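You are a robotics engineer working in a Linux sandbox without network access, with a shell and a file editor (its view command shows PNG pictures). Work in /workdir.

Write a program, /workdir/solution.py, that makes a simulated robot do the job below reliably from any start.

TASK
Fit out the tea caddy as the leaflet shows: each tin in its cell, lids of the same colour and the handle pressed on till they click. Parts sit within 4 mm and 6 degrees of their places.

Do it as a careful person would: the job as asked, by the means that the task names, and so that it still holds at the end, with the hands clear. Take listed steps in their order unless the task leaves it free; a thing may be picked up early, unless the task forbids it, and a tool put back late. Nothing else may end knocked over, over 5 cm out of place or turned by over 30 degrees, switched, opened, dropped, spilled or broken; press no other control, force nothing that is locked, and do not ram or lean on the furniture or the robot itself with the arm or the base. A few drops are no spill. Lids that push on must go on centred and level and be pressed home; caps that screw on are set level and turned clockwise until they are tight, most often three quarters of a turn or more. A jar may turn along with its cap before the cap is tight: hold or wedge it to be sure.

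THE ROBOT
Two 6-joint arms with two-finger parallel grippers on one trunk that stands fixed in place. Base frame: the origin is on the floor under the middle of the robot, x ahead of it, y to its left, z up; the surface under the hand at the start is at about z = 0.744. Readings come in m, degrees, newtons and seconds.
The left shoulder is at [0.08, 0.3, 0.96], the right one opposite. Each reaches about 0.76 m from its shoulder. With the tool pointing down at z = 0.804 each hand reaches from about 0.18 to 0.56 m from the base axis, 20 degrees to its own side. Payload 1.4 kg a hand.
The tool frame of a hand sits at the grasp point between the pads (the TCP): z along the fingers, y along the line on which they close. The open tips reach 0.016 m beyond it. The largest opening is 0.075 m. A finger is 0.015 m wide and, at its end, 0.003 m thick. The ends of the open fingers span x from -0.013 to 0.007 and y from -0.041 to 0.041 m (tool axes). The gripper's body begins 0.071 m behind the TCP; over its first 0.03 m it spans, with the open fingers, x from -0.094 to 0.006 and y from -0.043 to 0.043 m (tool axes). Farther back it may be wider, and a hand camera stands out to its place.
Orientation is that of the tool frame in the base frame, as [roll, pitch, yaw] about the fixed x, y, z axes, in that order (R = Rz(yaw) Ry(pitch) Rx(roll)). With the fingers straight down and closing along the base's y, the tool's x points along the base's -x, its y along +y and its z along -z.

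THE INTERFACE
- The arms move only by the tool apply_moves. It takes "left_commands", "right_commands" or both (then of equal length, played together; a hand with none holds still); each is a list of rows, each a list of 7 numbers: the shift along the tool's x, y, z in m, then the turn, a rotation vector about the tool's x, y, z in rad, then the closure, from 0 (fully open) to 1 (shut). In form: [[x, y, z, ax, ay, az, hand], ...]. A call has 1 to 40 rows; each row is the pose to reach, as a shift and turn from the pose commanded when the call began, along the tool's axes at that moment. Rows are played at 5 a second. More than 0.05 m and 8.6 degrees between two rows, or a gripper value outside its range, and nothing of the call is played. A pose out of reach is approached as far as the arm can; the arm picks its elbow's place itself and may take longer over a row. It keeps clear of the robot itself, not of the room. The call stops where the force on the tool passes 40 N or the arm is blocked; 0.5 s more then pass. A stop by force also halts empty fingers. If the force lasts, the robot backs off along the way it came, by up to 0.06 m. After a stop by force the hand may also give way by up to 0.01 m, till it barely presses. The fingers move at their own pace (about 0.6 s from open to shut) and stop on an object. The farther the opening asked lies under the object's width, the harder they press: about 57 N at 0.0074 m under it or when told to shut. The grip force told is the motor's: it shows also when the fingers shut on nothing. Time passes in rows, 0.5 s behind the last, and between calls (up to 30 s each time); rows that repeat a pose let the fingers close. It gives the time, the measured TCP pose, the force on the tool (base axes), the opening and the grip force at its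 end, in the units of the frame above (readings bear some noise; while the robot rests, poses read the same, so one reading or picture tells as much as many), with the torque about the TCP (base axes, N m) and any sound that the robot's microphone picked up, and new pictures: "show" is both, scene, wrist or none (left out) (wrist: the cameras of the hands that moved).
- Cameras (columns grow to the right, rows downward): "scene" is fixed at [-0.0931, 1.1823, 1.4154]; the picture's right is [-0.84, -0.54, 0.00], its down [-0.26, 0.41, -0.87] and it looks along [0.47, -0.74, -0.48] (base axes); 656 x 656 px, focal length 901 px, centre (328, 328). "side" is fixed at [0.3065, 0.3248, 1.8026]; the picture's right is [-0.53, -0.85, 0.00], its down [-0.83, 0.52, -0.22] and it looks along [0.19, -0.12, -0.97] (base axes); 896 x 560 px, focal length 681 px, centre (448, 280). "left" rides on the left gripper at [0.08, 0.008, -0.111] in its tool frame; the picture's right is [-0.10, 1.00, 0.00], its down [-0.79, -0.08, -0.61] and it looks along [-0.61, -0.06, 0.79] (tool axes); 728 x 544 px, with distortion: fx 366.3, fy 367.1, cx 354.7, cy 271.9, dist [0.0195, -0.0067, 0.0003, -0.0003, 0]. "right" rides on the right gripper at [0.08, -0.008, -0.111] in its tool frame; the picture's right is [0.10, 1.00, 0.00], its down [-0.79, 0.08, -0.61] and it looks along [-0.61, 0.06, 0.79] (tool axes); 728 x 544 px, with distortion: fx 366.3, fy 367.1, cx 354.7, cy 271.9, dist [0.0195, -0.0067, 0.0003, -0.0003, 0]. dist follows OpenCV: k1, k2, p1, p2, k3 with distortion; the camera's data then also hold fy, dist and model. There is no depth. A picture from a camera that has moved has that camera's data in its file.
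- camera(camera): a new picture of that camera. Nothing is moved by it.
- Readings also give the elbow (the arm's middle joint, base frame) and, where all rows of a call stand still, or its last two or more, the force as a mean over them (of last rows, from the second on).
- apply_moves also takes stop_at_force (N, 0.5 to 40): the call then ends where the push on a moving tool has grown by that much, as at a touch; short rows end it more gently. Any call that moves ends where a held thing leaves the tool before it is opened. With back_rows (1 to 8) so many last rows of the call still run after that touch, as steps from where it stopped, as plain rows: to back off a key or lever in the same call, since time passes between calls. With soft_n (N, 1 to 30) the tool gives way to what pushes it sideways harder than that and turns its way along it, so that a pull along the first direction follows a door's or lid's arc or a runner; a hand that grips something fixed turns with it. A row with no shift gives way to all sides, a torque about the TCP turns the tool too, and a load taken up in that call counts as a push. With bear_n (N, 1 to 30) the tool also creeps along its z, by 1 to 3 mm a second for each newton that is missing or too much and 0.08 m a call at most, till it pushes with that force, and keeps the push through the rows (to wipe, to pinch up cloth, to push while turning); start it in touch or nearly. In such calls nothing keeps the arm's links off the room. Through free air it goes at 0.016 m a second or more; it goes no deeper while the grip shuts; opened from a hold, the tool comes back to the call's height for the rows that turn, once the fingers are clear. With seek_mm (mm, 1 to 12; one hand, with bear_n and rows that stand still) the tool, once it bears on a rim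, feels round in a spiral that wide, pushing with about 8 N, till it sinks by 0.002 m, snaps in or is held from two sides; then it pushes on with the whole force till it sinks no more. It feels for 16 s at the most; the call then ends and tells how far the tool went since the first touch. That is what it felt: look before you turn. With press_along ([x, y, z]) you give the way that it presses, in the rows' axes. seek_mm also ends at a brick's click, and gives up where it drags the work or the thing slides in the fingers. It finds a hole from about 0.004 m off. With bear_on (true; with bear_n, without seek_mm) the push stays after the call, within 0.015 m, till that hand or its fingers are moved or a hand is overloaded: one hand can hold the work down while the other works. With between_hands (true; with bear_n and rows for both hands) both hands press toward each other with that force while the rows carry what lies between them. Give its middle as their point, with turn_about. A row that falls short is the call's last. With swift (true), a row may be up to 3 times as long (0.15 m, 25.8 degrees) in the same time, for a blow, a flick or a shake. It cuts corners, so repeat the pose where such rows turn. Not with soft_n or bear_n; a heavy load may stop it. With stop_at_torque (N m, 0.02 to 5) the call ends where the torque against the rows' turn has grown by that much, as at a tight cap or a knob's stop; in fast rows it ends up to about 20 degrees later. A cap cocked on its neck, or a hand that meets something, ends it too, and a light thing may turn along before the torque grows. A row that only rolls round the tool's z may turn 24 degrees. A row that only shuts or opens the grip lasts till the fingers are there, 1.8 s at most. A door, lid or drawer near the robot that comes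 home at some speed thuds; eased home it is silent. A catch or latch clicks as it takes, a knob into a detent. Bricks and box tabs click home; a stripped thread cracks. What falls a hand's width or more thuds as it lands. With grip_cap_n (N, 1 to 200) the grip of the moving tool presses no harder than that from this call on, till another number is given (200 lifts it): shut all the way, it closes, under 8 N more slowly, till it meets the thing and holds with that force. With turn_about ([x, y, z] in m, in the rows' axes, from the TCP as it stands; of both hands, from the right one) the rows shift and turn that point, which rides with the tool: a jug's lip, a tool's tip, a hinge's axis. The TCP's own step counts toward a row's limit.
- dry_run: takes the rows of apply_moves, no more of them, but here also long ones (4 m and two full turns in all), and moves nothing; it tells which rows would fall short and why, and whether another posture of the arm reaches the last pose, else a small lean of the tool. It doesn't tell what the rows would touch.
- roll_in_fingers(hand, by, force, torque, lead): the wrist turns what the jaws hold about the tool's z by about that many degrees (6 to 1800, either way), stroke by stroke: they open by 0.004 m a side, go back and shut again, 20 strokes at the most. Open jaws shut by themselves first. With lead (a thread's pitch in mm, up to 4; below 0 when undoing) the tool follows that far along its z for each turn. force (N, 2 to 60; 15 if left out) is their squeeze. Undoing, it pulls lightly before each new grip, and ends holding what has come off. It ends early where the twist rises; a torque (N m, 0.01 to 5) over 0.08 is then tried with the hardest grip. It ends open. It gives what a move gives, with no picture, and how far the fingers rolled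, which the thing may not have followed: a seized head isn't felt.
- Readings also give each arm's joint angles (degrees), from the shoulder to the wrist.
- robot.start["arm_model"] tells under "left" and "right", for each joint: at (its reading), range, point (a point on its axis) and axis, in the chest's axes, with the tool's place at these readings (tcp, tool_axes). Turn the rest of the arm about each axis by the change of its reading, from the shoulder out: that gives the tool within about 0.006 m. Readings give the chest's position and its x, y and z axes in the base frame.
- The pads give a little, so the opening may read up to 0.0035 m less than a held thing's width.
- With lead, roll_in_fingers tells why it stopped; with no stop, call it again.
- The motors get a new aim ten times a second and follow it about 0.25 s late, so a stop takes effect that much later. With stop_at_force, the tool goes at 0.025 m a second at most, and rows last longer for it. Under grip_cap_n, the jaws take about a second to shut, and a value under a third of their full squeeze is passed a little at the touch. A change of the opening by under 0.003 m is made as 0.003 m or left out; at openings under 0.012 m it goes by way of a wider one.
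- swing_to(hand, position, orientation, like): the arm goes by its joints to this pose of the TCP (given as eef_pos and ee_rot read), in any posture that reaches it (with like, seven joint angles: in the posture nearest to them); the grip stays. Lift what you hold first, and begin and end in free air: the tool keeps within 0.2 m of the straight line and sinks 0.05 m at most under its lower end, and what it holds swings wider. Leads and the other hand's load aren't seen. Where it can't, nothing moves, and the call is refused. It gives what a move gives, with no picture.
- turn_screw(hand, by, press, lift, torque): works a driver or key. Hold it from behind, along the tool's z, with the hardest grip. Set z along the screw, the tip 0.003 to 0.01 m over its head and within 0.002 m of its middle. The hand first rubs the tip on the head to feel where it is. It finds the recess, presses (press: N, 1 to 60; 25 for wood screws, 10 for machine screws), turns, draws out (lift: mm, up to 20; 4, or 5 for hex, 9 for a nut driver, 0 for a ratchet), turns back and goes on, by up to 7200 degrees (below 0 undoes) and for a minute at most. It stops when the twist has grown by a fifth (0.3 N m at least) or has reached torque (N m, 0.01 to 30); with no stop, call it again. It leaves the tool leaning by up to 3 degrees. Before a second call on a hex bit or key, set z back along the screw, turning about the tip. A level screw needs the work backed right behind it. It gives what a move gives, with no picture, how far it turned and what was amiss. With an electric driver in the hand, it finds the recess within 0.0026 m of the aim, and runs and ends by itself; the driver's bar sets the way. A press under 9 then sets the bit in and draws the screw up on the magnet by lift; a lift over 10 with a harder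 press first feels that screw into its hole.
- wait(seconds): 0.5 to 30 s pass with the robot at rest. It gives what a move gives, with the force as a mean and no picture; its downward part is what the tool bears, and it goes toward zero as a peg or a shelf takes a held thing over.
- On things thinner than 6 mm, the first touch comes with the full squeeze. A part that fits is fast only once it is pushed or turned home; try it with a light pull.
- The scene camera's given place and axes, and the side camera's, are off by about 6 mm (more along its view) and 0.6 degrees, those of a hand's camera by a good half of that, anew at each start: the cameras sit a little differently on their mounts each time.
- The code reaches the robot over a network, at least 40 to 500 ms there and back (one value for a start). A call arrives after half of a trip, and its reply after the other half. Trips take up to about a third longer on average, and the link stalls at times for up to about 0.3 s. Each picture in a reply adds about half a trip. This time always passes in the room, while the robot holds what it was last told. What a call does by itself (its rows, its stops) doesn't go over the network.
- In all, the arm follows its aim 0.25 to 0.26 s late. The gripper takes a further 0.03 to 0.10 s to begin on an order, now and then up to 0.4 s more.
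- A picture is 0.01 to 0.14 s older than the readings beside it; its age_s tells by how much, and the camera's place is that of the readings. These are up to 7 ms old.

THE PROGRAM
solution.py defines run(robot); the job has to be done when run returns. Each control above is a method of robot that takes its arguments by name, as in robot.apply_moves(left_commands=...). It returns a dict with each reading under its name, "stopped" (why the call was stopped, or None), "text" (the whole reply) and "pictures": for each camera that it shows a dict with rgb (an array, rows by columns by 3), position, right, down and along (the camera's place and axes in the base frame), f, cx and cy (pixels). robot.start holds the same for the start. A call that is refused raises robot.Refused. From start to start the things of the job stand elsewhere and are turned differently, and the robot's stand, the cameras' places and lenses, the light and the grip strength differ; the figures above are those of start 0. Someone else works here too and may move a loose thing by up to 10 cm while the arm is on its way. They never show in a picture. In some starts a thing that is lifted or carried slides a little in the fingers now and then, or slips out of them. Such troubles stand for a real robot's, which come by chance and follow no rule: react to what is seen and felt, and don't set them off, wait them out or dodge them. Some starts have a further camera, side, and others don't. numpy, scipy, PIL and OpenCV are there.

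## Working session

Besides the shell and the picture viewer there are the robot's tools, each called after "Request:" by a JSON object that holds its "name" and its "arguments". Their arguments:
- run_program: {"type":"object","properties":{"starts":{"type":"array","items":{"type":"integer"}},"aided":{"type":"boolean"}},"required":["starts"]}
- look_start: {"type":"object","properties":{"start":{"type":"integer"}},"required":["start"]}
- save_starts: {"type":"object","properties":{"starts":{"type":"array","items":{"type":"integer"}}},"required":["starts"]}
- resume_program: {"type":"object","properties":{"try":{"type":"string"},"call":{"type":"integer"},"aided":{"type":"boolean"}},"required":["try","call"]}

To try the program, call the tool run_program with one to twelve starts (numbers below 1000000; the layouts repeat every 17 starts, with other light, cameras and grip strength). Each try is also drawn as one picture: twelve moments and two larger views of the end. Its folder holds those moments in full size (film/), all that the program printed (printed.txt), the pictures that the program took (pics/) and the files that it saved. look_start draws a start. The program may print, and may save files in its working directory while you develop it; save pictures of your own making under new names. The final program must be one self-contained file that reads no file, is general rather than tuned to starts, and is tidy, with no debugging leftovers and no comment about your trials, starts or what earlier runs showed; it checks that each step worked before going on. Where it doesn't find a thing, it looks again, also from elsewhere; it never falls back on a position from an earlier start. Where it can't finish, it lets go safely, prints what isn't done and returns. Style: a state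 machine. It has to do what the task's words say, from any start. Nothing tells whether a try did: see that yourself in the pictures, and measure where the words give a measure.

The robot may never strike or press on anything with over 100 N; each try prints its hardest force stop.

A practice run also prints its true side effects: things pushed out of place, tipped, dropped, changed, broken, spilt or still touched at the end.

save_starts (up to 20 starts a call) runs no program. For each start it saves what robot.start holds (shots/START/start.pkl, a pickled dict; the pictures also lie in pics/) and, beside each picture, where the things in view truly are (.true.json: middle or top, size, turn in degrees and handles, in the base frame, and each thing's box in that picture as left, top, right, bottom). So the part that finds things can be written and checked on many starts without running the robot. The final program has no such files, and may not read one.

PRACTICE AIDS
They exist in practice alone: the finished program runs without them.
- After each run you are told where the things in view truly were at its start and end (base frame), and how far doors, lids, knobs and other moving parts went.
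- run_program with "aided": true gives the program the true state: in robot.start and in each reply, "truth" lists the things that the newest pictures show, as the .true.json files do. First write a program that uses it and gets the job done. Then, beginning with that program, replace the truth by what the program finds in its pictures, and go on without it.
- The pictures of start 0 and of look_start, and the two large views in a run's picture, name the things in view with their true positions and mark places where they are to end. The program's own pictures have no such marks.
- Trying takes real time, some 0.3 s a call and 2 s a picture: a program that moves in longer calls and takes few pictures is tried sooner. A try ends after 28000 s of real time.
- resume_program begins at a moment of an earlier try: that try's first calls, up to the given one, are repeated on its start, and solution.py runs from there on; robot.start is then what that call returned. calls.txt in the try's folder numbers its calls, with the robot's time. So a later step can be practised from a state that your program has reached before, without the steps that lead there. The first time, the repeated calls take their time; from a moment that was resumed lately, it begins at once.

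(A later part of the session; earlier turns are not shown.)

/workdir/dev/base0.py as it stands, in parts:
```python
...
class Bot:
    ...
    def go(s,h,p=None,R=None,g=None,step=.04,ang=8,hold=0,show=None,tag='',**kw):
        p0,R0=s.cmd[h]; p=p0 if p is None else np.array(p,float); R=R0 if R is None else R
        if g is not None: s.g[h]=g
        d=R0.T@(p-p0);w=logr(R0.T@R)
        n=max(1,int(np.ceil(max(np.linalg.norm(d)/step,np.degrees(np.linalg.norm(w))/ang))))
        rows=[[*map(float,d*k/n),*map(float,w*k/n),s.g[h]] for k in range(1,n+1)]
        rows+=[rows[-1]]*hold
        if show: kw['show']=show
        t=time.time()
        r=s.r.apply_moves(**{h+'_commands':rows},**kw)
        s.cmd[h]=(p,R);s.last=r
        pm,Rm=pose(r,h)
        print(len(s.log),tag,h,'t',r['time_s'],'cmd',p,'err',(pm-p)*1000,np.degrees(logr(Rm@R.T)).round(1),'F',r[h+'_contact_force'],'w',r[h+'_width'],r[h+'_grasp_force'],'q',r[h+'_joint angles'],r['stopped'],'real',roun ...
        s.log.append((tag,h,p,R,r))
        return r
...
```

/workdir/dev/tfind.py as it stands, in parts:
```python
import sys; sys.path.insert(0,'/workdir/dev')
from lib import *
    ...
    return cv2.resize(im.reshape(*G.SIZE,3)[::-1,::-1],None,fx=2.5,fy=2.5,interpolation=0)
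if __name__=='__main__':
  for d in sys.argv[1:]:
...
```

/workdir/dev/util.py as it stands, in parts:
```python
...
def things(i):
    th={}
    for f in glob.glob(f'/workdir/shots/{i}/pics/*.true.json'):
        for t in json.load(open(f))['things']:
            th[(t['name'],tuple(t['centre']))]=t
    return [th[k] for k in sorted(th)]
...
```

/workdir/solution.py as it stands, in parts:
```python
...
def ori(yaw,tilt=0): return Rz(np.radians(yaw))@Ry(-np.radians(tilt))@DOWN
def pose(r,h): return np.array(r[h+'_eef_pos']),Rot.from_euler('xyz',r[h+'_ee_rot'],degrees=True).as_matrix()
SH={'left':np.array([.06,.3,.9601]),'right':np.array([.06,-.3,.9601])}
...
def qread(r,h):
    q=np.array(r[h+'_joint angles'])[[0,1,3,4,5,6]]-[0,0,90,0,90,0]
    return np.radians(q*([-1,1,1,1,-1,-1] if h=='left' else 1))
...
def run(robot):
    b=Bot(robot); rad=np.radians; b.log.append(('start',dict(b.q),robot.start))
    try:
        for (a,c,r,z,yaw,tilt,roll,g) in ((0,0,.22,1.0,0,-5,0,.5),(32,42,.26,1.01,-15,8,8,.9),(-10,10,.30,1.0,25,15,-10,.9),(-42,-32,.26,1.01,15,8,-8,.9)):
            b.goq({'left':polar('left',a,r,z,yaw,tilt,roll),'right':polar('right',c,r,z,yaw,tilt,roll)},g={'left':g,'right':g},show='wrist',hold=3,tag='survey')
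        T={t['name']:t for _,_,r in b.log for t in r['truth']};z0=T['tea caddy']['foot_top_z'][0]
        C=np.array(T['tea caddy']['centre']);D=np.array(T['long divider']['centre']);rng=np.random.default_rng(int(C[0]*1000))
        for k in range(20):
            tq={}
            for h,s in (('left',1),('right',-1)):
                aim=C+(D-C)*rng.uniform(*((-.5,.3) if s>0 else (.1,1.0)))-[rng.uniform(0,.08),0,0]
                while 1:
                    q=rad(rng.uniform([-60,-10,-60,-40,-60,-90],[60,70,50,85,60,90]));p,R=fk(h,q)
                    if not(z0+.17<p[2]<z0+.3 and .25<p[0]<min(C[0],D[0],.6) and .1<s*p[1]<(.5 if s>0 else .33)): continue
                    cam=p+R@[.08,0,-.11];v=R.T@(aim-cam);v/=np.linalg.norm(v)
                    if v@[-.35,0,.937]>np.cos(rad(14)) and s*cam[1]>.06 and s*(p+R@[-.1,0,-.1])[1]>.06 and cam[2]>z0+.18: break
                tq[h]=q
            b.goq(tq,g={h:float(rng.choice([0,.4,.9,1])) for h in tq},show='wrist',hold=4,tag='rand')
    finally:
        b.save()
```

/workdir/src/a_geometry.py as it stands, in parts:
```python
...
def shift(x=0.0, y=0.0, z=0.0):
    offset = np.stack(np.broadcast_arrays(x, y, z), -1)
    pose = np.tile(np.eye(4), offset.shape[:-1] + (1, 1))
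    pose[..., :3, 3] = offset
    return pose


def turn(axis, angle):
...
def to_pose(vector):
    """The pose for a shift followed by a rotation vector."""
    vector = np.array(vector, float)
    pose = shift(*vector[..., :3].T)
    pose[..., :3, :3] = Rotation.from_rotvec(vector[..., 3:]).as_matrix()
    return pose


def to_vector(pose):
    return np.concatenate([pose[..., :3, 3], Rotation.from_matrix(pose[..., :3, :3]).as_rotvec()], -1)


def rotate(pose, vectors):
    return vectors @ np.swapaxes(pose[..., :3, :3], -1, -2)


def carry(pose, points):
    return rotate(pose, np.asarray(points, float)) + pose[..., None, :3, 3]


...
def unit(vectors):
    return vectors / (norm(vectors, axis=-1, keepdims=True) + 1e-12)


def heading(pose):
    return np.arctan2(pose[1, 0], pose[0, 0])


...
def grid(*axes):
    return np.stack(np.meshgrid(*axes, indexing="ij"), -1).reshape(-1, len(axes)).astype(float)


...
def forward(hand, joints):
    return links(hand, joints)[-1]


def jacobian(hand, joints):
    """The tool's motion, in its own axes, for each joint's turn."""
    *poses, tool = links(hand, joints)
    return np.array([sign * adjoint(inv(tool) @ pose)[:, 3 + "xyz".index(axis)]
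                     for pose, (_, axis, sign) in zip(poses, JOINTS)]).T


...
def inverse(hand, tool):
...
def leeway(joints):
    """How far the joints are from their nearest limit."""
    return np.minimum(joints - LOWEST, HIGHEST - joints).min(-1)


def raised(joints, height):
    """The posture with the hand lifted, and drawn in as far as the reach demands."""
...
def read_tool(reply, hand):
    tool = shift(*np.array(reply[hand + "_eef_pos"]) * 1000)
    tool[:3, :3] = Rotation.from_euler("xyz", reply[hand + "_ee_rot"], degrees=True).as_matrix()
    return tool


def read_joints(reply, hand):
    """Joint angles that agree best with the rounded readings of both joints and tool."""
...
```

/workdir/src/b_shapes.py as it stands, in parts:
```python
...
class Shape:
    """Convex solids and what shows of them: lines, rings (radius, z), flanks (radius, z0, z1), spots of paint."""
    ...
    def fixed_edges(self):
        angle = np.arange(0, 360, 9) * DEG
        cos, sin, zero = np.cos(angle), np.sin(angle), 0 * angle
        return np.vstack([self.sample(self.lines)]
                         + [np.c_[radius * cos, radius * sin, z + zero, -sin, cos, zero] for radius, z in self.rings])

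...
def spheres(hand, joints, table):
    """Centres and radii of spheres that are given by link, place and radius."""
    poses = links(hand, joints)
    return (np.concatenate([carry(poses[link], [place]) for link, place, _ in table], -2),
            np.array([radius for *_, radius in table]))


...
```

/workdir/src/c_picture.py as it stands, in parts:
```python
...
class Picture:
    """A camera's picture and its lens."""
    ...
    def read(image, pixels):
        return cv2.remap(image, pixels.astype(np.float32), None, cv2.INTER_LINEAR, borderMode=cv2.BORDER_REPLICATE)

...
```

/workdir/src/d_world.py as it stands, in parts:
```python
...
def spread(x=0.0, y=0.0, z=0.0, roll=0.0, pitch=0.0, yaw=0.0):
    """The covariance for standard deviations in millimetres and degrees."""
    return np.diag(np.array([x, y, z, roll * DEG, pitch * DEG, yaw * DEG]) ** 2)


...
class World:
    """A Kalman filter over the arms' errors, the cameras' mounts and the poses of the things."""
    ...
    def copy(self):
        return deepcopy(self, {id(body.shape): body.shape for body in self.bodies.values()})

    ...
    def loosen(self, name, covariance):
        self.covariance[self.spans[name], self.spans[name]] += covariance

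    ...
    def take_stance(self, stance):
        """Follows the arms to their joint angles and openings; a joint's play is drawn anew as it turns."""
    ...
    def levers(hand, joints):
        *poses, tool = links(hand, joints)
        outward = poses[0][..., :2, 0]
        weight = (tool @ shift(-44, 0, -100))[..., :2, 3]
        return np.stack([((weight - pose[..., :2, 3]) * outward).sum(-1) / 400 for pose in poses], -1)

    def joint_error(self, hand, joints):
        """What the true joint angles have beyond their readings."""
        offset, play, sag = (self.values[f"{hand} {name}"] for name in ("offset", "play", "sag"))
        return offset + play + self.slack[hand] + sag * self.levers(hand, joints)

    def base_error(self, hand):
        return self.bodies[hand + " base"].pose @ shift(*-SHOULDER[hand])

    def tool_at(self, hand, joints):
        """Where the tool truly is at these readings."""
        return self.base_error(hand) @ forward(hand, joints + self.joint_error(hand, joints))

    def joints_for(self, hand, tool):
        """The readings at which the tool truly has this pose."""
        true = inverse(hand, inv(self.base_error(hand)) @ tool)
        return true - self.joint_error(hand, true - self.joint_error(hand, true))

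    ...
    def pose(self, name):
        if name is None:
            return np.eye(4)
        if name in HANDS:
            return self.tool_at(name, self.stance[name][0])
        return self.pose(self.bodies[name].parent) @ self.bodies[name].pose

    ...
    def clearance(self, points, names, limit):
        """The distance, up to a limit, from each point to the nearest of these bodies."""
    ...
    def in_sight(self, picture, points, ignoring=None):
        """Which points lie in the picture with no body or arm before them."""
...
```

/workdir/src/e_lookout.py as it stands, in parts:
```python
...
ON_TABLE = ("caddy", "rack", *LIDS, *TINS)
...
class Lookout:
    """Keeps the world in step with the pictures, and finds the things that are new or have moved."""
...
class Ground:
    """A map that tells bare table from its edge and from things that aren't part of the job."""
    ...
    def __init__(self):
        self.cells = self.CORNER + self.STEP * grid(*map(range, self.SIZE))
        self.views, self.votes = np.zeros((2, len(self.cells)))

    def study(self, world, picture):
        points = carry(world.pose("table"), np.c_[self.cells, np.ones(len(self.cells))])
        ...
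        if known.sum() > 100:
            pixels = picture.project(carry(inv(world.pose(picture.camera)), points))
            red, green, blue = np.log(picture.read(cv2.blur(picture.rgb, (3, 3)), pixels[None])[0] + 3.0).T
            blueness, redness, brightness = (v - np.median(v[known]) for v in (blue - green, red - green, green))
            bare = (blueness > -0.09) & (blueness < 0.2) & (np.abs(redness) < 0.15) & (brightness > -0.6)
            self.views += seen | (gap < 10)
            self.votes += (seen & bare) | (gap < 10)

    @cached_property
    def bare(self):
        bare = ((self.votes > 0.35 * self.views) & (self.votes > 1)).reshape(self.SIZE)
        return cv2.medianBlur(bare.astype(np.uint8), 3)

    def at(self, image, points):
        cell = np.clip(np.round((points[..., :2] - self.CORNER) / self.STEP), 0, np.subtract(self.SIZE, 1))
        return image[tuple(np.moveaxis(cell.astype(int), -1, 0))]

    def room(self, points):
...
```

```bash
cd /workdir && cat > src/f_arms.py <<'E'


# ---------------------------------------------------------------- moving the arms

FRICTION, FRICTION_PER_LEVER = np.array([[0.41, 0.1, 0.5, 0.72, 0.95, 0.76], [0, 1.35, 0.8, 2.5, 0, 0]]) * DEG
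STIFFNESS = np.array([80, 80, 80, 10, 10, 10]) * 1000.0
WIDE_OPEN = 75.0
ROW_SHIFT, ROW_TURN, ROWS = 42.0, 7.5 * DEG, 40


class Setback(Exception):
    """A step didn't go as planned."""


def between(*postures):
    """A dense path through the postures."""
    legs = [np.linspace(a, b, 2 + int(np.abs(b - a).max() / (1.5 * DEG)))[1:] for a, b in zip(postures, postures[1:])]
    return np.vstack([postures[0], *legs])


def row_lengths(hand, path):
    """Each step's length, as a share of the longest row."""
    tools = forward(hand, path)
    steps = to_vector(inv(tools[:-1]) @ tools[1:])
    return np.max([norm(steps[:, :3], axis=1) / ROW_SHIFT, norm(steps[:, 3:], axis=1) / ROW_TURN,
                   np.abs(np.diff(path, axis=0)).max(1) / (1.5 * ROW_TURN)], 0) + 1e-9


def paced(hand, path, speed):
    """Rows along a dense path that start and end gently."""
    along = np.r_[0, np.cumsum(row_lengths(hand, path))] / speed
    count = int(along[-1]) + 3
    pace = np.minimum(np.minimum(np.arange(1, count + 1), np.arange(count, 0, -1)), 3)
    return np.array([np.interp(np.cumsum(pace) / pace.sum() * along[-1], along, angles) for angles in path.T]).T


class Arms:
    """Drives the soft joints, leading each by as much as its friction holds it back."""

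    def __init__(self, robot):
        self.robot, self.reply = robot, robot.start
        self.world = World(self.read_stance())
        self.command = {hand: self.joints(hand) for hand in HANDS}
        self.closure = {hand: 0.0 for hand in HANDS}
        self.bias = {hand: np.zeros(6) for hand in HANDS}
        self.extra_friction = {hand: np.zeros(6) for hand in HANDS}

    def read_stance(self):
        return {hand: (read_joints(self.reply, hand), round(self.reply[hand + "_width"] * 1000, 1)) for hand in HANDS}

    def joints(self, hand):
        return self.world.stance[hand][0]

    def opening(self, hand):
        return self.world.stance[hand][1]

    def note(self, reply):
        self.reply = reply
        self.world.take_stance(self.read_stance())

    def play(self, commands, hold=0, **options):
        """Sends rows of commanded joint angles and holds the last."""
        count = max(map(len, commands.values())) + hold
        for first in range(0, count, ROWS):
            rows, ends = {}, {}
            for hand, path in commands.items():
                part = np.array(path)[np.minimum(np.arange(first, min(first + ROWS, count)), len(path) - 1)]
                part = np.clip(part, LOWEST - 2.5 * DEG, HIGHEST + 2.5 * DEG)
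                steps = to_vector(inv(forward(hand, self.command[hand])) @ forward(hand, part))
                rows[hand + "_commands"] = [[*step[:3] / 1000, *step[3:], self.closure[hand]] for step in steps]
                ends[hand] = part[-1]
            self.note(self.robot.apply_moves(**{key: np.array(value).tolist() for key, value in rows.items()}, **options))
            self.command.update(ends)
            if self.reply["stopped"]:
                self.command.update({hand: self.joints(hand) for hand in commands})
                raise Setback(self.reply["stopped"])

    def pictures(self, *hands):
        self.play({hand: [self.command[hand]] for hand in hands}, show="wrist")
        return [Picture(hand, self.reply["pictures"][hand]) for hand in hands]

    def friction(self, hand, joints):
        return FRICTION + self.extra_friction[hand] + FRICTION_PER_LEVER * np.abs(World.levers(hand, joints))

    def follow(self, paths, speed=1.0, hold=1, learn=False):
        """Moves along dense paths of joint readings; in free air, the lag that is left tunes the lead."""
        commands, sides = {}, {}
        for hand, path in paths.items():
            side = [np.zeros(6)]
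            for step in np.diff(path, axis=0):
                side.append(np.clip(side[-1] + step / (0.05 * DEG), -1, 1))
            led = path + self.bias[hand] + side * self.friction(hand, path)
            commands[hand], sides[hand] = paced(hand, np.vstack([self.command[hand], led[1:]]), speed), side[-1]
        self.play(commands, hold)
        for hand, path in paths.items():
            if learn:
                lag = np.clip(path[-1] - self.joints(hand), -0.6 * DEG, 0.6 * DEG)
                lag *= (path[-1] - path[max(0, len(path) - 6)]) * sides[hand] > 0.5 * DEG
                self.bias[hand] += 0.25 * lag
                self.extra_friction[hand] += 0.25 * lag * sides[hand]

    def line(self, hand, tool):
        """The path on which the tool goes straight to a pose."""
        start = self.world.pose(hand)
        motion = to_vector(inv(start) @ tool)
        shares = np.linspace(0, 1, 2 + int(norm(motion[:3]) / 6))[1:, None]
        path = self.world.joints_for(hand, start @ to_pose(shares * motion))
        side = np.sign(path[-1] - (path[-2] if len(path) > 1 else self.joints(hand)))
        path += shares * (self.world.slack[hand] + side * BACKLASH)
        if leeway(path[-1]) < -3.5 * DEG:
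            raise Setback("out of reach")
        return np.vstack([self.joints(hand), path])

    def go(self, hand, tool, speed=0.3, **options):
        self.follow({hand: self.line(hand, tool)}, speed, **options)

    def set_opening(self, hand, opening):
        """Takes effect with the hand's next rows."""
        self.closure[hand] = float(np.clip(1 - opening / WIDE_OPEN, 0, 1))

    def work_fingers(self, hand, opening):
        self.set_opening(hand, opening)
        self.play({hand: [self.command[hand]]}, hold=3)

    def lead_for(self, hand, point, force):
        """How far the command has to lead the joints for the hand to exert a force at a point."""
        tool, joints = self.world.pose(hand), self.joints(hand)
        force = rotate(inv(tool), np.array(force, float))
        wrench = np.r_[force, np.cross(carry(inv(tool), [point])[0], force)]
        lead = jacobian(hand, joints).T @ wrench / STIFFNESS
        return self.bias[hand] + lead + np.clip(lead / (0.5 * DEG), -1, 1) * self.friction(hand, joints)

    def push(self, hand, point, force):
        command = self.joints(hand) + self.lead_for(hand, point, force)
        self.play({hand: paced(hand, between(self.command[hand], command), 0.4)}, hold=2)
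E
cat > src/g_planner.py <<'E'


# ---------------------------------------------------------------- planning

DOWN = np.diag([-1.0, 1, -1, 1])
PAD_POINT = np.array([2.0, 0, 9])
FINGER_END = np.array([(7, 0, 15.9), (-3.9, 0, 15.9), (-16.7, 0, 2.1)])
TRUNK = Shape([box((-100, 125), 420, (830, 895))])


def slanted(tilt):
    """The tool pointing down, with its fingers swung by the tilt towards x."""
    return turn("y", -np.asarray(tilt, float)) @ DOWN


def stand_by(hand, bearing, out, height, yaw=0, tilt=0, roll=0):
    """A posture high over the table, given about the shoulder in degrees and millimetres."""
    place = shift(*SHOULDER[hand]) @ turn("z", bearing * DEG) @ shift(out, 0, height)
    return inverse(hand, place @ turn("z", yaw * DEG) @ slanted(tilt * DEG) @ turn("x", roll * DEG))


REST = {"left": stand_by("left", 25, 200, 30), "right": stand_by("right", -20, 200, 30)}


def finger_probes(opening):
    """Points on the fingers, and the margins that they are to keep."""
    depths = np.array([15.9, 12, 8, 3, -3, -11, -20, -30, -42, -54, -68])
    back = np.interp(-depths, (-15.9, -2.1, 35, 53), (-3.9, -16.7, -50, -96))
    thick = np.interp(-depths, (-15.9, 0, 11, 54), (2.9, 5.6, 7.6, 25))
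    points = np.vstack([np.c_[7 + share * (back - 7), side * (opening / 2 + layer * thick), depths]
                        for share, layer in ((0, 0), (0, 1), (0.5, 1), (1, 1), (1, 0)) for side in SIDES])
    points = np.vstack([points, grid((7, -45, -96), (-43, -20, 0, 20, 43), (-66, -84))])
    return points, 0.05 * (15.9 - points[:, 2])


def hand_clearance(world, hand, joints, opening, ignoring=(), load=None):
    """For each posture, the least room around the arm and what it holds, and the points that were tried."""
    tool = world.tool_at(hand, joints)
    points, margins = finger_probes(opening)
    if load:
        outline = carry(world.bodies[load].pose, SHAPES[load].fixed_edges[::3, :3])
        points, margins = np.vstack([points, outline]), np.r_[margins, np.zeros(len(outline))]
    centres, radii = spheres(hand, joints + world.joint_error(hand, joints), ARM_SPHERES[4:])
    points = np.concatenate([carry(tool, points), carry(world.base_error(hand), centres)], -2)
    names = [name for name in SHAPES if name in world.bodies and name not in (*ignoring, load)]
    gaps = np.minimum(world.clearance(points, names, 60), points[..., 2] - world.pose("table")[2, 3])
    gaps = np.minimum(gaps, TRUNK.distance(points))
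    return (gaps - np.r_[margins, radii]).min(-1), points


def posture_cost(joints):
    """Grows as a joint nears its limit or the elbow straightens."""
    room = np.minimum(leeway(joints), (joints[..., 2] - LOWEST[2]) / 2.5) / DEG
    return np.where(room > 0.5, 6 * np.exp(-np.abs(room) / 3), np.inf)


@dataclass
class Handling:
    """How a kind of part is gripped: its width and the choice of tilts, offsets and fingertip heights."""
    width: float
    opening: float
    tilts: range
    offsets: tuple
    heights: tuple
    spins: int
    lift: float

    @cached_property
    def choices(self):
        return grid(self.tilts, self.offsets, self.heights).T

    @cached_property
    def grips(self):
        tilt, offset, height = self.choices
        tools = slanted(tilt * DEG) @ shift(*-PAD_POINT)
        return shift(offset, 0, height - carry(tools, FINGER_END)[..., 2].min(1)) @ tools

    @cached_property
    def costs(self):
        tilt, offset, height = self.choices
        return (tilt / 40) ** 2 + (offset / 50) ** 2 + (height - min(self.heights)) / 15

    @cached_property
    def turns(self):
        return turn("z", np.arange(self.spins) * 2 * np.pi / self.spins)


HANDLING = {
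    DIVIDERS[0]: Handling(5, 22, range(-30, 51, 5), (-60, -48, -12, 0, 12, 48, 60), (22,), 2, 52),
    **dict.fromkeys(DIVIDERS[1:], Handling(5, 22, range(-30, 51, 5), (-34, -27, -20, 20, 27, 34), (23,), 2, 52)),
    **dict.fromkeys(TINS, Handling(50, 72, range(-16, 81, 6), (0,), (46, 52), 36, 52)),
    **dict.fromkeys(LIDS, Handling(52, 72, range(-16, 75, 5), (0,), (3,), 36, 28)),
    "handle": Handling(19, 40, range(-30, 51, 5), (-30, -15, 0, 15, 30), (GRIP_HEIGHT - 12,), 2, 40)}


class Planner:
    """Finds postures and paths that keep clear of everything known."""

    def __init__(self, world, ground):
        self.world, self.ground = world, ground

    def load(self, hand):
        return next((name for name in HANDLING if name in self.world.bodies
                     and self.world.bodies[name].parent == hand), None)

    def crowding(self, hand, joints, opening, ignoring=(), load=None):
        """A cost for each posture that grows as the hand nears something."""
        gap, points = hand_clearance(self.world, hand, joints, opening, ignoring, load)
        clutter = (self.ground.clutter(points) + self.world.pose("table")[2, 3] - points[..., 2]).max(-1)
        return np.where(gap > 0.3, 6 * np.exp(-np.abs(gap) / 2.5), np.inf) + np.maximum(clutter, 0) / 5

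    def pose_costs(self, hand, tools, opening, lift, ignoring=()):
        """The cost of coming straight down to each of these poses of the tool."""
        costs = np.zeros(tools.shape[:-2])
        for height in (0, lift, lift / 2):
            alive = np.isfinite(costs)
            joints = self.world.joints_for(hand, shift(z=height) @ tools[alive])
            cost = posture_cost(joints)
            if np.isfinite(cost).any():
                cost[np.isfinite(cost)] += self.crowding(hand, joints[np.isfinite(cost)], opening, ignoring)
            costs[alive] = np.maximum(costs[alive], cost)
        return costs

    def arm_gap(self, hand, joints, other_joints):
        (own, own_radii), (other, other_radii) = (spheres(name, angles, ARM_SPHERES + HAND_SPHERES)
                                                  for name, angles in ((hand, joints), (OTHER[hand], other_joints)))
        return (norm(own[..., None, :] - other, axis=-1) - own_radii[:, None] - other_radii).min((-1, -2))

    def levelled(self, hand, path):
        """The path with the wrist turned so that a load leans no more than at its ends."""
        tools = forward(hand, path)
        up = unit(np.linspace(tools[0, 2, :3], tools[-1, 2, :3], len(path)))
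        twist = np.cross(up, tools[:, 2, :3])
        pivot = shift(*inv(FLANGE)[:3, 3])
        turned = inverse(hand, tools @ pivot @ to_pose(np.c_[0 * twist, twist]) @ inv(pivot))
        return np.clip(turned, np.minimum(LOWEST, path), np.maximum(HIGHEST, path))

    def route(self, hand, goal, opening):
        """A low path to a posture that has room all the way."""
        start, load = self.world.stance[hand][0], self.load(hand)
        best, best_cost = None, np.inf
        for height, drawn_in in product((0, 30, 60, 100, 150, 220), (False, True)):
            first, last = raised(start, max(0, height - self.lead(hand, start, goal))), \
                raised(goal, max(0, height - self.lead(hand, goal, start)))
            detour = [np.r_[end[0], REST[hand][1:4], end[4:]] for end in (first, last)] if drawn_in else []
            across = between(first, *detour, last)
            path = np.vstack([between(start, first)[:-1], self.levelled(hand, across) if load else across,
                              between(last, goal)[1:]])
            gap, points = hand_clearance(self.world, hand, path, opening, load=load)
            clutter = (self.ground.clutter(points) + self.world.pose("table")[2, 3] - points[..., 2]).max(-1)
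            gap = np.minimum(gap, self.arm_gap(hand, path, self.world.stance[OTHER[hand]][0]))
            away = [norm(points[..., :2] - points[end, :, :2], axis=-1).max(1) for end in (0, -1)]
            wanted = np.minimum(16, np.minimum(gap[0] + 0.2 * away[0], gap[-1] + 0.2 * away[1]) - 2)
            cost = (height / 50 + 3 * drawn_in + 2 * max(0, (wanted - gap).max())
                    + max(0, clutter.max() - max(clutter[0], clutter[-1], -15)) / 4)
            if cost < best_cost and gap.min() > min(3, gap[0] - 2, gap[-1] - 2):
                best, best_cost = path, cost
            if best_cost < height / 50 + 0.5:
                break
        if best is None:
            raise Setback("no free path")
        return best

    @staticmethod
    def lead(hand, joints, other):
        """How much higher the tool is in the one posture than in the other."""
        return max(0, forward(hand, joints)[2, 3] - forward(hand, other)[2, 3])

    def viewpoint(self, hand, picture, points, others):
        """A posture from which the hand's camera sees the points, clear of the other arm in each of its postures."""
        world, count, middle = self.world, 1500, points.mean(0)
        bearing = np.arctan2(*(middle - SHOULDER[hand])[1::-1]) + RANDOM.uniform(-1.5, 1.5, count)
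        distance = RANDOM.uniform(220, 420, count)
        aim = to_pose(np.c_[np.zeros((count, 3)), RANDOM.uniform((-0.55, 0.15, -1), (0.55, 0.6, 1), (count, 3))])
        tools = (shift(*middle) @ turn("z", bearing) @ slanted(RANDOM.uniform(0.2, 1.15, count)) @ shift(z=-distance)
                 @ aim @ shift(*-world.bodies[picture.camera].pose[:3, 3]))
        joints = world.joints_for(hand, tools)
        good = leeway(joints) > 5 * DEG
        for other in others:
            good[good] = self.arm_gap(hand, joints[good], other) > 35
        good[good] = self.crowding(hand, joints[good], 10) < 0.002
        trial, best, best_score = world.copy(), None, -np.inf
        for posture, far in list(zip(joints[good], distance[good]))[:60]:
            trial.stance.update({hand: (posture, 0), OTHER[hand]: (others[-1], 0)})
            score = trial.in_sight(picture, points).mean() - far / 1000
            if score > best_score:
                best, best_score = posture, score
        return best
E
python - <<'E'
s=open('/workdir/src/e_lookout.py').read()
a=s.index('    @cached_property\n    def bare')
s=s[:a]+'''    def finish(self, world):
        """Draws the maps; beyond the things' own outline, nothing is taken for table."""
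        bare = ((self.votes > 0.35 * self.views) & (self.votes > 1)).reshape(self.SIZE)
        bare = cv2.medianBlur(bare.astype(np.uint8), 3)
        taken = (np.maximum.accumulate(bare) > bare) & (self.views > 1).reshape(self.SIZE)
        taken = cv2.morphologyEx(taken.astype(np.uint8), cv2.MORPH_OPEN, np.ones((3, 3)))
        self.heights = taken * np.minimum(40 + 1.6 * self.STEP * cv2.distanceTransform(taken, cv2.DIST_L2, 3), 260)
        corners = [carry(world.pose(name), SHAPES[name].solids[0]) for name in ON_TABLE if name in world.bodies]
        planes = ConvexHull(np.vstack([*corners, *SHOULDER.values()])[:, :2]).equations
        bare &= (self.cells @ planes[:, :2].T + planes[:, 2] < 20).all(1).reshape(self.SIZE)
        self.reaches = self.STEP * cv2.distanceTransform(bare, cv2.DIST_L2, 3)

    def at(self, image, points):
        cell = np.clip(np.round((points[..., :2] - self.CORNER) / self.STEP), 0, np.subtract(self.SIZE, 1))
        return image[tuple(np.moveaxis(cell.astype(int), -1, 0))]

    def room(self, points):
        """How far the bare table reaches around each point."""
        return self.at(self.reaches, points)

    def clutter(self, points):
        """The likely height of whatever else stands at each point."""
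        return self.at(self.heights, points)
'''
s=s.replace('''np.zeros((2, len(self.cells)))
''','''np.zeros((2, len(self.cells)))
        self.reaches, self.heights = np.zeros((2, *self.SIZE))
''')
open('/workdir/src/e_lookout.py','w').write(s)
E
```

```text
(no output)
```

```bash
cd /workdir && cat > src/j_job.py <<'E'


# ---------------------------------------------------------------- the job

SURVEY = ((0, 0, 220, 40, 0, -5, 0), (32, 42, 260, 50, -15, 8, 8), (-10, 10, 300, 40, 25, 15, -10),
          (-42, -32, 260, 50, 15, 8, -8))
LID_SEAT, HANDLE_SEAT = 60.0, 24.0


class Job:
    def __init__(self, robot):
        self.robot, self.arms = robot, Arms(robot)
        self.world, self.ground = self.arms.world, Ground()
        self.lookout, self.planner = Lookout(self.world), Planner(self.world, self.ground)
        self.lenses = {}

    def study(self, pictures, wanted=(), mapping=False):
        seen = set()
        for picture in pictures:
            seen.update(self.lookout.study(picture, wanted))
            self.lenses[picture.hand] = picture
            if mapping:
                self.ground.study(self.world, picture)
        return seen

    def look(self, *hands, **options):
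        return self.study(self.arms.pictures(*hands), **options)

    def travel(self, hand, goal, speed=1.0):
        if np.abs(goal - self.arms.joints(hand)).max() > 1.5 * DEG:
            opening = max(self.arms.opening(hand), (1 - self.arms.closure[hand]) * WIDE_OPEN)
            self.arms.follow({hand: self.planner.route(hand, goal, opening)}, speed, learn=not self.planner.load(hand))

    def survey(self):
        pictures = self.robot.start["pictures"]
        self.study([Picture(name, pictures[name]) for name in sorted(pictures, reverse=True)], mapping=True)
        for hand in HANDS:
            self.arms.set_opening(hand, 8)
        for *bearings, out, height, yaw, tilt, roll in SURVEY:
            self.arms.follow({hand: between(self.arms.joints(hand), stand_by(hand, bearing, out, height, yaw, tilt, roll))
                              for hand, bearing in zip(HANDS, bearings)}, learn=True)
            self.look(*HANDS, mapping=True)
        self.ground.finish(self.world)
        if self.lookout.label_votes < 0:
            self.world.put("caddy", "table", self.world.bodies["caddy"].pose @ turn("z", np.pi), spread(2, 2, yaw=1))
E
cat > dev/tail.py <<'E'


# ================================================================ dev only
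import pickle as _pk, time as _tm, traceback as _tb, sys as _sys
np.set_printoptions(precision=1, suppress=True, linewidth=200)
_LOG = []; _N = [0]; _TXT = []; _J = []
def say(*a):
    _TXT.append('[%d] ' % _N[0] + ' '.join(('%.2f' % x) if isinstance(x, float) else str(x) for x in a))
class _Spy:
    def __init__(s, r): s._r = r; s.start = r.start; s.Refused = r.Refused; s._rec('start', {}, r.start)
    def _rec(s, f, kw, rep):
        rep = dict(rep); rep['pictures'] = {c: {k: v for k, v in d.items() if k != 'rgb'} for c, d in (rep.get('pictures') or {}).items()}
        _LOG.append(dict(n=_N[0], f=f, kw=kw, r=rep))
    def __getattr__(s, f):
        def call(*a, **kw):
            _snap()
            _N[0] += 1; rep = getattr(s._r, f)(*a, **kw); s._rec(f, kw, rep)
            snd = [l for l in rep['text'].split('\n') if 'sound' in l or 'click' in l or 'thud' in l]
            if rep.get('stopped') or snd: say('REPLY', rep.get('stopped'), snd)
            if _N[0] % 25 == 0: _dump()
            return rep
        return call
def _snap():
    if _J:
        j = _J[0]; w = j.world
        _LOG[-1].update(cmd=dict(j.arms.command), poses={n: w.pose(n) for n in [*w.bodies, *HANDS]}, parents={n: b.parent for n, b in w.bodies.items()})
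def _dump():
    _pk.dump(_LOG, open('log.pkl', 'wb')); open('log.txt', 'w').write('\n'.join(_TXT) + '\n')
def run(robot):
    job = Job(_Spy(robot)); _J.append(job)
    try: main(job)
    except Exception: say(_tb.format_exc()); print(_tb.format_exc()[-300:])
    finally: _snap(); _dump()
E
cat > dev/mk.sh <<'E'
#!/bin/bash
cd /workdir; cat src/[a-y]_*.py "$@" > solution.py; python -m py_compile solution.py && wc -l solution.py
E
chmod +x dev/mk.sh
cat > dev/x1.py <<'E'
def main(j):
    w, A, P = j.world, j.arms, j.planner
    j.survey()
    for h in HANDS: j.travel(h, REST[h])
    say('bias', {h: A.bias[h] / DEG * 10 for h in HANDS})
    lids = [n for n in LIDS if n in w.bodies]
    lid = max(lids, key=lambda n: w.clearance(w.pose(n)[None, :3, 3] + (0, 0, 5), [m for m in ON_TABLE if m != n and m in w.bodies], 200)[0] + min(j.ground.room(w.pose(n)[:3, 3]), 90))
    for name, spot, op, N, dist in (('rack', (0, -52, RACK_TOP), 70, 10, 70), ('caddy', (0, 0, FLOOR), 60, 10, 30), (lid, (0, 0, LID_HEIGHT), 12, 4, 30)):
        p = carry(w.pose(name), [spot])[0]
        h = min(HANDS, key=lambda h: norm(p - SHOULDER[h]))
        H = Handling(0, op, range(0, 61, 5), (0,), (1.5,), 2 if name == 'rack' else 24, 50)
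        tools = (shift(*p) @ turn('z', heading(w.pose(name)) + np.pi / 2) @ H.turns)[:, None] @ H.grips
        c = P.pose_costs(h, tools, op, 50) + H.costs
        if not np.isfinite(c.min()): say('no pose', name); continue
        i = np.unravel_index(c.argmin(), c.shape); T = tools[i]; say(name, h, 'tilt', H.choices[0][i[1]], w.joints_for(h, T) / DEG)
        A.set_opening(h, op); j.travel(h, w.joints_for(h, shift(z=50) @ T)); j.look(h)
        for z in (25, 8, -3):
            A.go(h, shift(z=z) @ T); say(z, w.pose(h)[:3, 3] - T[:3, 3])
        j.look(h); T = w.pose(h); O = w.pose(name)
        d = -O[:3, 1] if name == 'rack' else unit((SHOULDER[h] - p) * (1, 1, 0))
        f = np.array([0, 0, -N]) + d * N * .3; A.push(h, p, f * (0, 0, 1))
        for s in [*np.arange(10, dist + 1, 10), dist, dist]:
            G = shift(*d * s) @ T; q = w.joints_for(h, G); q0 = w.joints_for(h, shift(*-d * 10) @ G)
            tool = w.pose(h); F = rotate(inv(tool), f); lead = jacobian(h, q).T @ np.r_[F, np.cross((5, 0, 15), F)] / STIFFNESS
            A.play({h: paced(h, between(A.command[h], q + lead + A.bias[h] + np.clip((q - q0) / (.2 * DEG), -1, 1) * A.friction(h, q)), .3)}, hold=1)
            j.look(h) if 0 else None
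            e = G[:3, 3] - w.pose(h)[:3, 3]; say(s, 'f', f, 'err', e, to_vector(inv(G) @ w.pose(h))[3:] / DEG, A.reply[h + '_contact_force'])
            f[:2] += .25 * e[:2]
        A.push(h, p, (0, 0, 0)); A.go(h, shift(z=50) @ w.pose(h))
        w.loosen(name, spread(30, 30, yaw=0 if 'lid' in name else 5)); j.look(h, wanted=[name]); j.travel(h, REST[h]); j.look(*HANDS, wanted=[name])
        print(name, 'moved', (w.pose(name) - O)[:3, 3] @ d, 'of', dist, 'turn', (heading(w.pose(name)) - heading(O)) / DEG)
    r = A.reply; q = A.joints(h); A.note(j.robot.swing_to(hand=h, position=r[h + '_eef_pos'], orientation=r[h + '_ee_rot'], like=r[h + '_joint angles']))
    say('swing', (A.joints(h) - q) / DEG, A.reply['time_s'] - r['time_s']); A.command[h] = q
    for s in (1, -1):
        A.play({h: paced(h, between(A.command[h], q + s * 4 * DEG), .5)}, 2); say((A.command[h] - A.joints(h)) / DEG)
E
dev/mk.sh dev/tail.py dev/x1.py
cat > dev/fake.py <<'E'
"""kinematic stand-in for the robot, perception stubbed with the saved truth"""
import sys; sys.path.insert(0,'/workdir/dev')
import util,numpy as np
G={};exec(compile(open('/workdir/solution.py').read(),'/workdir/solution.py','exec'),G);globals().update(G)
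class Fake:
    class Refused(Exception): pass
    def __init__(s,i):
        s.i=i;s.start=util.start(i);s.T={h:read_tool(s.start,h) for h in HANDS};s.w={h:75. for h in HANDS};s.t=0;s.calls=0;s.q={h:read_joints(s.start,h) for h in HANDS}
    def reply(s):
        r=dict(stopped=None,text='',time_s=s.t,pictures=s.start['pictures'])
        for h in HANDS:
            q=s.q[h];T=forward(h,q);a=q/DEG*([-1,1,1,1,-1,-1] if h=='left' else 1)+[0,0,90,0,90,0]
            r.update({h+'_eef_pos':T[:3,3]/1e3,h+'_ee_rot':Rotation.from_matrix(T[:3,:3]).as_euler('xyz',degrees=True),h+'_joint angles':np.insert(a,2,0),h+'_width':s.w[h]/1e3,h+'_contact_force':[0,0,0]})
        return r
    def swing_to(s,**k): return s.reply()
    def apply_moves(s,**k):
        s.calls+=1
        for h in HANDS:
            R=k.get(h+'_commands')
            if R:
                R=np.array(R);assert len(R)<=40;V=to_pose(np.vstack([np.zeros(6),R[:,:6]*[1e3,1e3,1e3,1,1,1]]));d=to_vector(inv(V[:-1])@V[1:])
                assert norm(d[:,:3],axis=1).max()<50 and norm(d[:,3:],axis=1).max()<8.6*DEG,d
                for c in inverse(h,s.T[h]@V[1:]):
                    F=FRICTION+FRICTION_PER_LEVER*abs(World.levers(h,s.q[h]));s.q[h]=np.clip(s.q[h],c-F,c+F)
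                s.T[h]=s.T[h]@V[-1];s.w[h]=75*(1-R[-1,6]);n=len(R)
        s.t+=n*.2+.8;return s.reply()
def fill(w,L,i):
    th=util.things(i);z=np.mean([t['foot_top_z'][0] for t in th if ' tin' in t['name']])*1e3
    w.put('table',None,shift(z=z),spread())
    for t in th:
        n={'tea caddy':'caddy','long divider':'rack'}.get(t['name']) or (t['name'].split()[0]+(' lid' if 'lid' in t['name'] else ' tin'))
        if n in ON_TABLE: L.place(w,n,shift(*np.array(t['centre'][:2])*1e3)@turn('z',t['yaw']*DEG*(n in('caddy','rack'))),spread())
    for n in w.bodies:
        if n in SHAPES: L.sightings[n]=5
    L.label_votes=5
def stub(i):
    def study(L,p,wanted=()):
        w=L.world
        if 'caddy' not in w.bodies: fill(w,L,i)
        if p.hand and p.camera not in w.bodies: w.put(p.camera,p.hand,inv(forward(p.hand,w.stance[p.hand][0]))@p.told_pose,spread())
        return [n for n in SHAPES if n in w.bodies]
    Lookout.study=study
    def gs(g,w,p): g.views+=1;g.votes+=1
    Ground.study=gs
if __name__=='__main__':
    import os;os.chdir('/tmp');i=int(sys.argv[1]);stub(i);G['run'](Fake(i));print(open('/tmp/log.txt').read())
E
OMP_NUM_THREADS=1 python dev/fake.py 29 | cut -c1-150
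```

```text
1359 solution.py
caddy moved 0.0 of 30 turn 0.0
blue lid moved 0.0 of 30 turn 0.0
[10] bias {'left': array([ 0.1,  0. , -0. ,  0.1,  0.1,  0. ]), 'right': array([-0.1, -0.1,  0.1, -0. , -0.1, -0. ])}
[10] no pose rack
[10] caddy left tilt 0.00 [-29.9  48.6  -2.   43.4   0.4  65.9]
[13] 25 [ 0.1  0.  25. ]
[14] 8 [0.1 0.1 8. ]
[15] -3 [ 0.1  0.2 -3. ]
[18] 10 f [ -2.7   1.2 -10. ] err [28.9 -9.9 27.7] [ 6.4  0.3 -0.7] [0, 0, 0]
[19] 20 f [  4.5  -1.2 -10. ] err [-27.6  20.   11.8] [-6.1 -4.8  0. ] [0, 0, 0]
[20] 30 f [ -2.4   3.8 -10. ] err [ 45.2 -26.4  22.7] [10.1  3.7 -1.3] [0, 0, 0]
[21] 30 f [  8.9  -2.8 -10. ] err [-59.6  35.   -1.3] [-14.3  -7.2   1.4] [0, 0, 0]
[22] 30 f [ -6.    5.9 -10. ] err [ 74.6 -42.1   2.6] [16.3  6.9 -2.7] [0, 0, 0]
[27] blue lid right tilt 0.00 [14.  32.1 26.8 31.3 -0.1 -1.1]
[30] 25 [-0.  -0.1 25. ]
[31] 8 [-0.  -0.1  8. ]
[32] -3 [ 0.  -0.2 -3. ]
[35] 10 f [-1.2 -0.3 -4. ] err [9.5 2.4 6. ] [-0.   1.9  0. ] [0, 0, 0]
[36] 20 f [ 1.2  0.3 -4. ] err [-11.6  -2.8   4.2] [ 0.1 -2.7 -0. ] [0, 0, 0]
[37] 30 f [-1.7 -0.4 -4. ] err [10.5  2.7  5.7] [-0.  2.  0.] [0, 0, 0]
[38] 30 f [ 1.   0.3 -4. ] err [-2.1 -0.4  6.1] [ 0.  -1.2 -0. ] [0, 0, 0]
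[39] 30 f [ 0.4  0.2 -4. ] err [-2.1 -0.4  6.1] [ 0.  -1.2 -0. ] [0, 0, 0]
[45] swing [0. 0. 0. 0. 0. 0.] 0.00
[46] [ 0.9  1.7  1.9  0.   0.1 -0.1]
[47] [-0.1 -0.   0.  -1.5 -2.  -1.4]
```

```bash
cd /workdir && wc -l src/* && sed -i "s/('rack', (0, -52, RACK_TOP), 70, 10, 70)/('rack', (85, -60, RACK_TOP), 20, 10, 30)/; s/f\[:2\] += .25/f[:2] += .15/" dev/x1.py && dev/mk.sh dev/tail.py dev/x1.py
```

```text
  173 src/a_geometry.py
  186 src/b_shapes.py
  105 src/c_picture.py
  266 src/d_world.py
  193 src/e_lookout.py
  135 src/f_arms.py
  188 src/g_planner.py
   45 src/j_job.py
 1291 total
1359 solution.py
```

Request:
{"name": "run_program", "arguments": {"starts": [29,9,27], "aided": true}}

```text
start 29: the program ran to its end; ended at 125 s after 64 calls; force stops 0; side effects: none; picture: runs/013_start29/film.png
truly, at the start (base frame, m): tea caddy middle [0.437, 0.13, 0.756], turned -81.0 degrees; long divider middle [0.564, -0.134, 0.758], turned -65.0 degrees; short divider middle [0.491, -0.168, 0.758], turned -65.0 degrees; short divider middle [0.528, -0.151, 0.758], turned -65.0 degrees; green tea tin middle [0.336, 0.377, 0.77], turned -107.0 degrees; red tea tin middle [0.423, 0.342, 0.77], turned 16.0 degrees; yellow tea tin middle [0.352, 0.295, 0.77], turned 161.0 degrees; blue tea tin middle [0.593, 0.174, 0.77], turned -87.0 degrees; orange tea tin middle [0.253, 0.318, 0.77], turned 62.0 degrees; purple tea tin middle [0.527, 0.31, 0.77], turned 166.0 degrees; green tin lid middle [0.319, 0.039, 0.741], turned 116.0 degrees; red tin lid middle [0.229, 0.217, 0.741], turned -133.0 degrees; yellow tin lid middle [0.287, 0.131, 0.741], turned -61.0 degrees; blue tin lid middle [0.344, -0.231, 0.741], turned -12.0 degrees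; orange tin lid middle [0.386, -0.083, 0.741], turned -163.0 degrees; purple tin lid middle [0.287, -0.105, 0.741], turned 180.0 degrees
truly, at the end (base frame, m): tea caddy middle [0.416, 0.141, 0.756], turned -81.0 degrees; long divider middle [0.553, -0.148, 0.758], turned -72.0 degrees; short divider middle [0.477, -0.173, 0.758], turned -72.0 degrees; short divider middle [0.515, -0.161, 0.758], turned -72.0 degrees; green tea tin middle [0.336, 0.377, 0.77], turned -107.0 degrees; red tea tin middle [0.423, 0.342, 0.77], turned 16.0 degrees; yellow tea tin middle [0.352, 0.295, 0.77], turned 161.0 degrees; blue tea tin middle [0.593, 0.174, 0.77], turned -87.0 degrees; orange tea tin middle [0.253, 0.318, 0.77], turned 62.0 degrees; purple tea tin middle [0.527, 0.31, 0.77], turned 166.0 degrees; green tin lid middle [0.319, 0.039, 0.741], turned 116.0 degrees; red tin lid middle [0.229, 0.217, 0.741], turned -133.0 degrees; yellow tin lid middle [0.287, 0.131, 0.741], turned -61.0 degrees; blue tin lid middle [0.334, -0.233, 0.741], turned -12.0 degrees; orange tin lid middle [0.386, -0.083, 0.741], turned -163.0 degrees; purple tin lid middle [0.287, -0.105, 0.741], turned 180.0 degrees
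rack moved 16.411723629601454 of 30 turn -6.6786266403989005
caddy moved 24.105634736924518 of 30 turn -0.006486275844441753
blue lid moved 9.736818106549116 of 30 turn 0.0

start 9: the program ran to its end; ended at 132 s after 64 calls; force stops 0; side effects: none; picture: runs/013_start9/film.png
truly, at the start (base frame, m): tea caddy middle [0.532, 0.142, 0.768], turned -85.0 degrees; long divider middle [0.615, -0.157, 0.77], turned -94.0 degrees; short divider middle [0.535, -0.152, 0.77], turned -94.0 degrees; short divider middle [0.575, -0.155, 0.77], turned -94.0 degrees; green tea tin middle [0.657, 0.455, 0.782], turned 79.0 degrees; red tea tin middle [0.642, 0.352, 0.782], turned -136.0 degrees; yellow tea tin middle [0.397, 0.436, 0.782], turned -161.0 degrees; blue tea tin middle [0.461, 0.336, 0.782], turned -121.0 degrees; orange tea tin middle [0.362, 0.212, 0.782], turned -99.0 degrees; purple tea tin middle [0.706, 0.245, 0.782], turned 144.0 degrees; green tin lid middle [0.473, -0.024, 0.753], turned -21.0 degrees; red tin lid middle [0.381, 0.341, 0.753], turned -87.0 degrees; yellow tin lid middle [0.39, -0.049, 0.753], turned -98.0 degrees; blue tin lid middle [0.401, -0.21, 0.753], turned -92.0 degrees; orange tin lid middle [0.381, -0.13, 0.753], turned -61.0 degrees; purple tin lid middle [0.394, 0.092, 0.753], turned -21.0 degrees
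truly, at the end (base frame, m): tea caddy middle [0.516, 0.146, 0.768], turned -84.0 degrees; long divider middle [0.592, -0.163, 0.77], turned -102.0 degrees; short divider middle [0.513, -0.147, 0.77], turned -102.0 degrees; short divider middle [0.552, -0.155, 0.77], turned -102.0 degrees; green tea tin middle [0.657, 0.455, 0.782], turned 79.0 degrees; red tea tin middle [0.642, 0.352, 0.782], turned -136.0 degrees; yellow tea tin middle [0.397, 0.436, 0.782], turned -161.0 degrees; blue tea tin middle [0.461, 0.336, 0.782], turned -121.0 degrees; orange tea tin middle [0.362, 0.212, 0.782], turned -99.0 degrees; purple tea tin middle [0.706, 0.245, 0.782], turned 144.0 degrees; green tin lid middle [0.473, -0.024, 0.753], turned -21.0 degrees; red tin lid middle [0.381, 0.341, 0.753], turned -87.0 degrees; yellow tin lid middle [0.39, -0.049, 0.753], turned -98.0 degrees; blue tin lid middle [0.401, -0.21, 0.753], turned -92.0 degrees; orange tin lid middle [0.381, -0.13, 0.753], turned -61.0 degrees; purple tin lid middle [0.39, 0.094, 0.753], turned -21.0 degrees
rack moved 23.092742260508107 of 30 turn -8.519596282722135
caddy moved 16.07371551510632 of 30 turn 0.33447212681958327
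purple lid moved 3.8782734846731923 of 30 turn 0.0

start 27: the program ran to its end; ended at 143 s after 64 calls; force stops 0; side effects: none; picture: runs/013_start27/film.png
truly, at the start (base frame, m): tea caddy middle [0.528, 0.063, 0.754], turned -105.0 degrees; long divider middle [0.509, -0.202, 0.756], turned -101.0 degrees; short divider middle [0.43, -0.186, 0.756], turned -101.0 degrees; short divider middle [0.47, -0.194, 0.756], turned -101.0 degrees; green tea tin middle [0.431, 0.468, 0.767], turned 131.0 degrees; red tea tin middle [0.692, 0.175, 0.767], turned 7.0 degrees; yellow tea tin middle [0.483, 0.326, 0.767], turned 153.0 degrees; blue tea tin middle [0.655, 0.018, 0.767], turned 108.0 degrees; orange tea tin middle [0.62, 0.415, 0.767], turned 3.0 degrees; purple tea tin middle [0.41, 0.147, 0.767], turned 46.0 degrees; green tin lid middle [0.378, -0.039, 0.739], turned 5.0 degrees; red tin lid middle [0.307, 0.146, 0.739], turned 164.0 degrees; yellow tin lid middle [0.379, -0.348, 0.739], turned -146.0 degrees; blue tin lid middle [0.731, -0.193, 0.739], turned -36.0 degrees; orange tin lid middle [0.276, -0.165, 0.739], turned -81.0 degrees; purple tin lid middle [0.393, 0.328, 0.739], turned -61.0 degrees
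truly, at the end (base frame, m): tea caddy middle [0.512, 0.072, 0.754], turned -105.0 degrees; long divider middle [0.491, -0.207, 0.756], turned -108.0 degrees; short divider middle [0.414, -0.182, 0.756], turned -108.0 degrees; short divider middle [0.452, -0.194, 0.756], turned -108.0 degrees; green tea tin middle [0.431, 0.468, 0.767], turned 131.0 degrees; red tea tin middle [0.692, 0.175, 0.767], turned 7.0 degrees; yellow tea tin middle [0.483, 0.326, 0.767], turned 153.0 degrees; blue tea tin middle [0.655, 0.018, 0.767], turned 108.0 degrees; orange tea tin middle [0.62, 0.415, 0.767], turned 3.0 degrees; purple tea tin middle [0.41, 0.147, 0.767], turned 46.0 degrees; green tin lid middle [0.378, -0.039, 0.739], turned 5.0 degrees; red tin lid middle [0.307, 0.146, 0.739], turned 164.0 degrees; yellow tin lid middle [0.379, -0.348, 0.739], turned -146.0 degrees; blue tin lid middle [0.731, -0.193, 0.739], turned -36.0 degrees; orange tin lid middle [0.263, -0.173, 0.739], turned -81.0 degrees; purple tin lid middle [0.393, 0.328, 0.739], turned -61.0 degrees
rack moved 16.848408380774377 of 30 turn -6.79600947317012
caddy moved 18.031678644587988 of 30 turn 0.2749067393108449
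orange lid moved 14.775297533922998 of 30 turn 0.0
```

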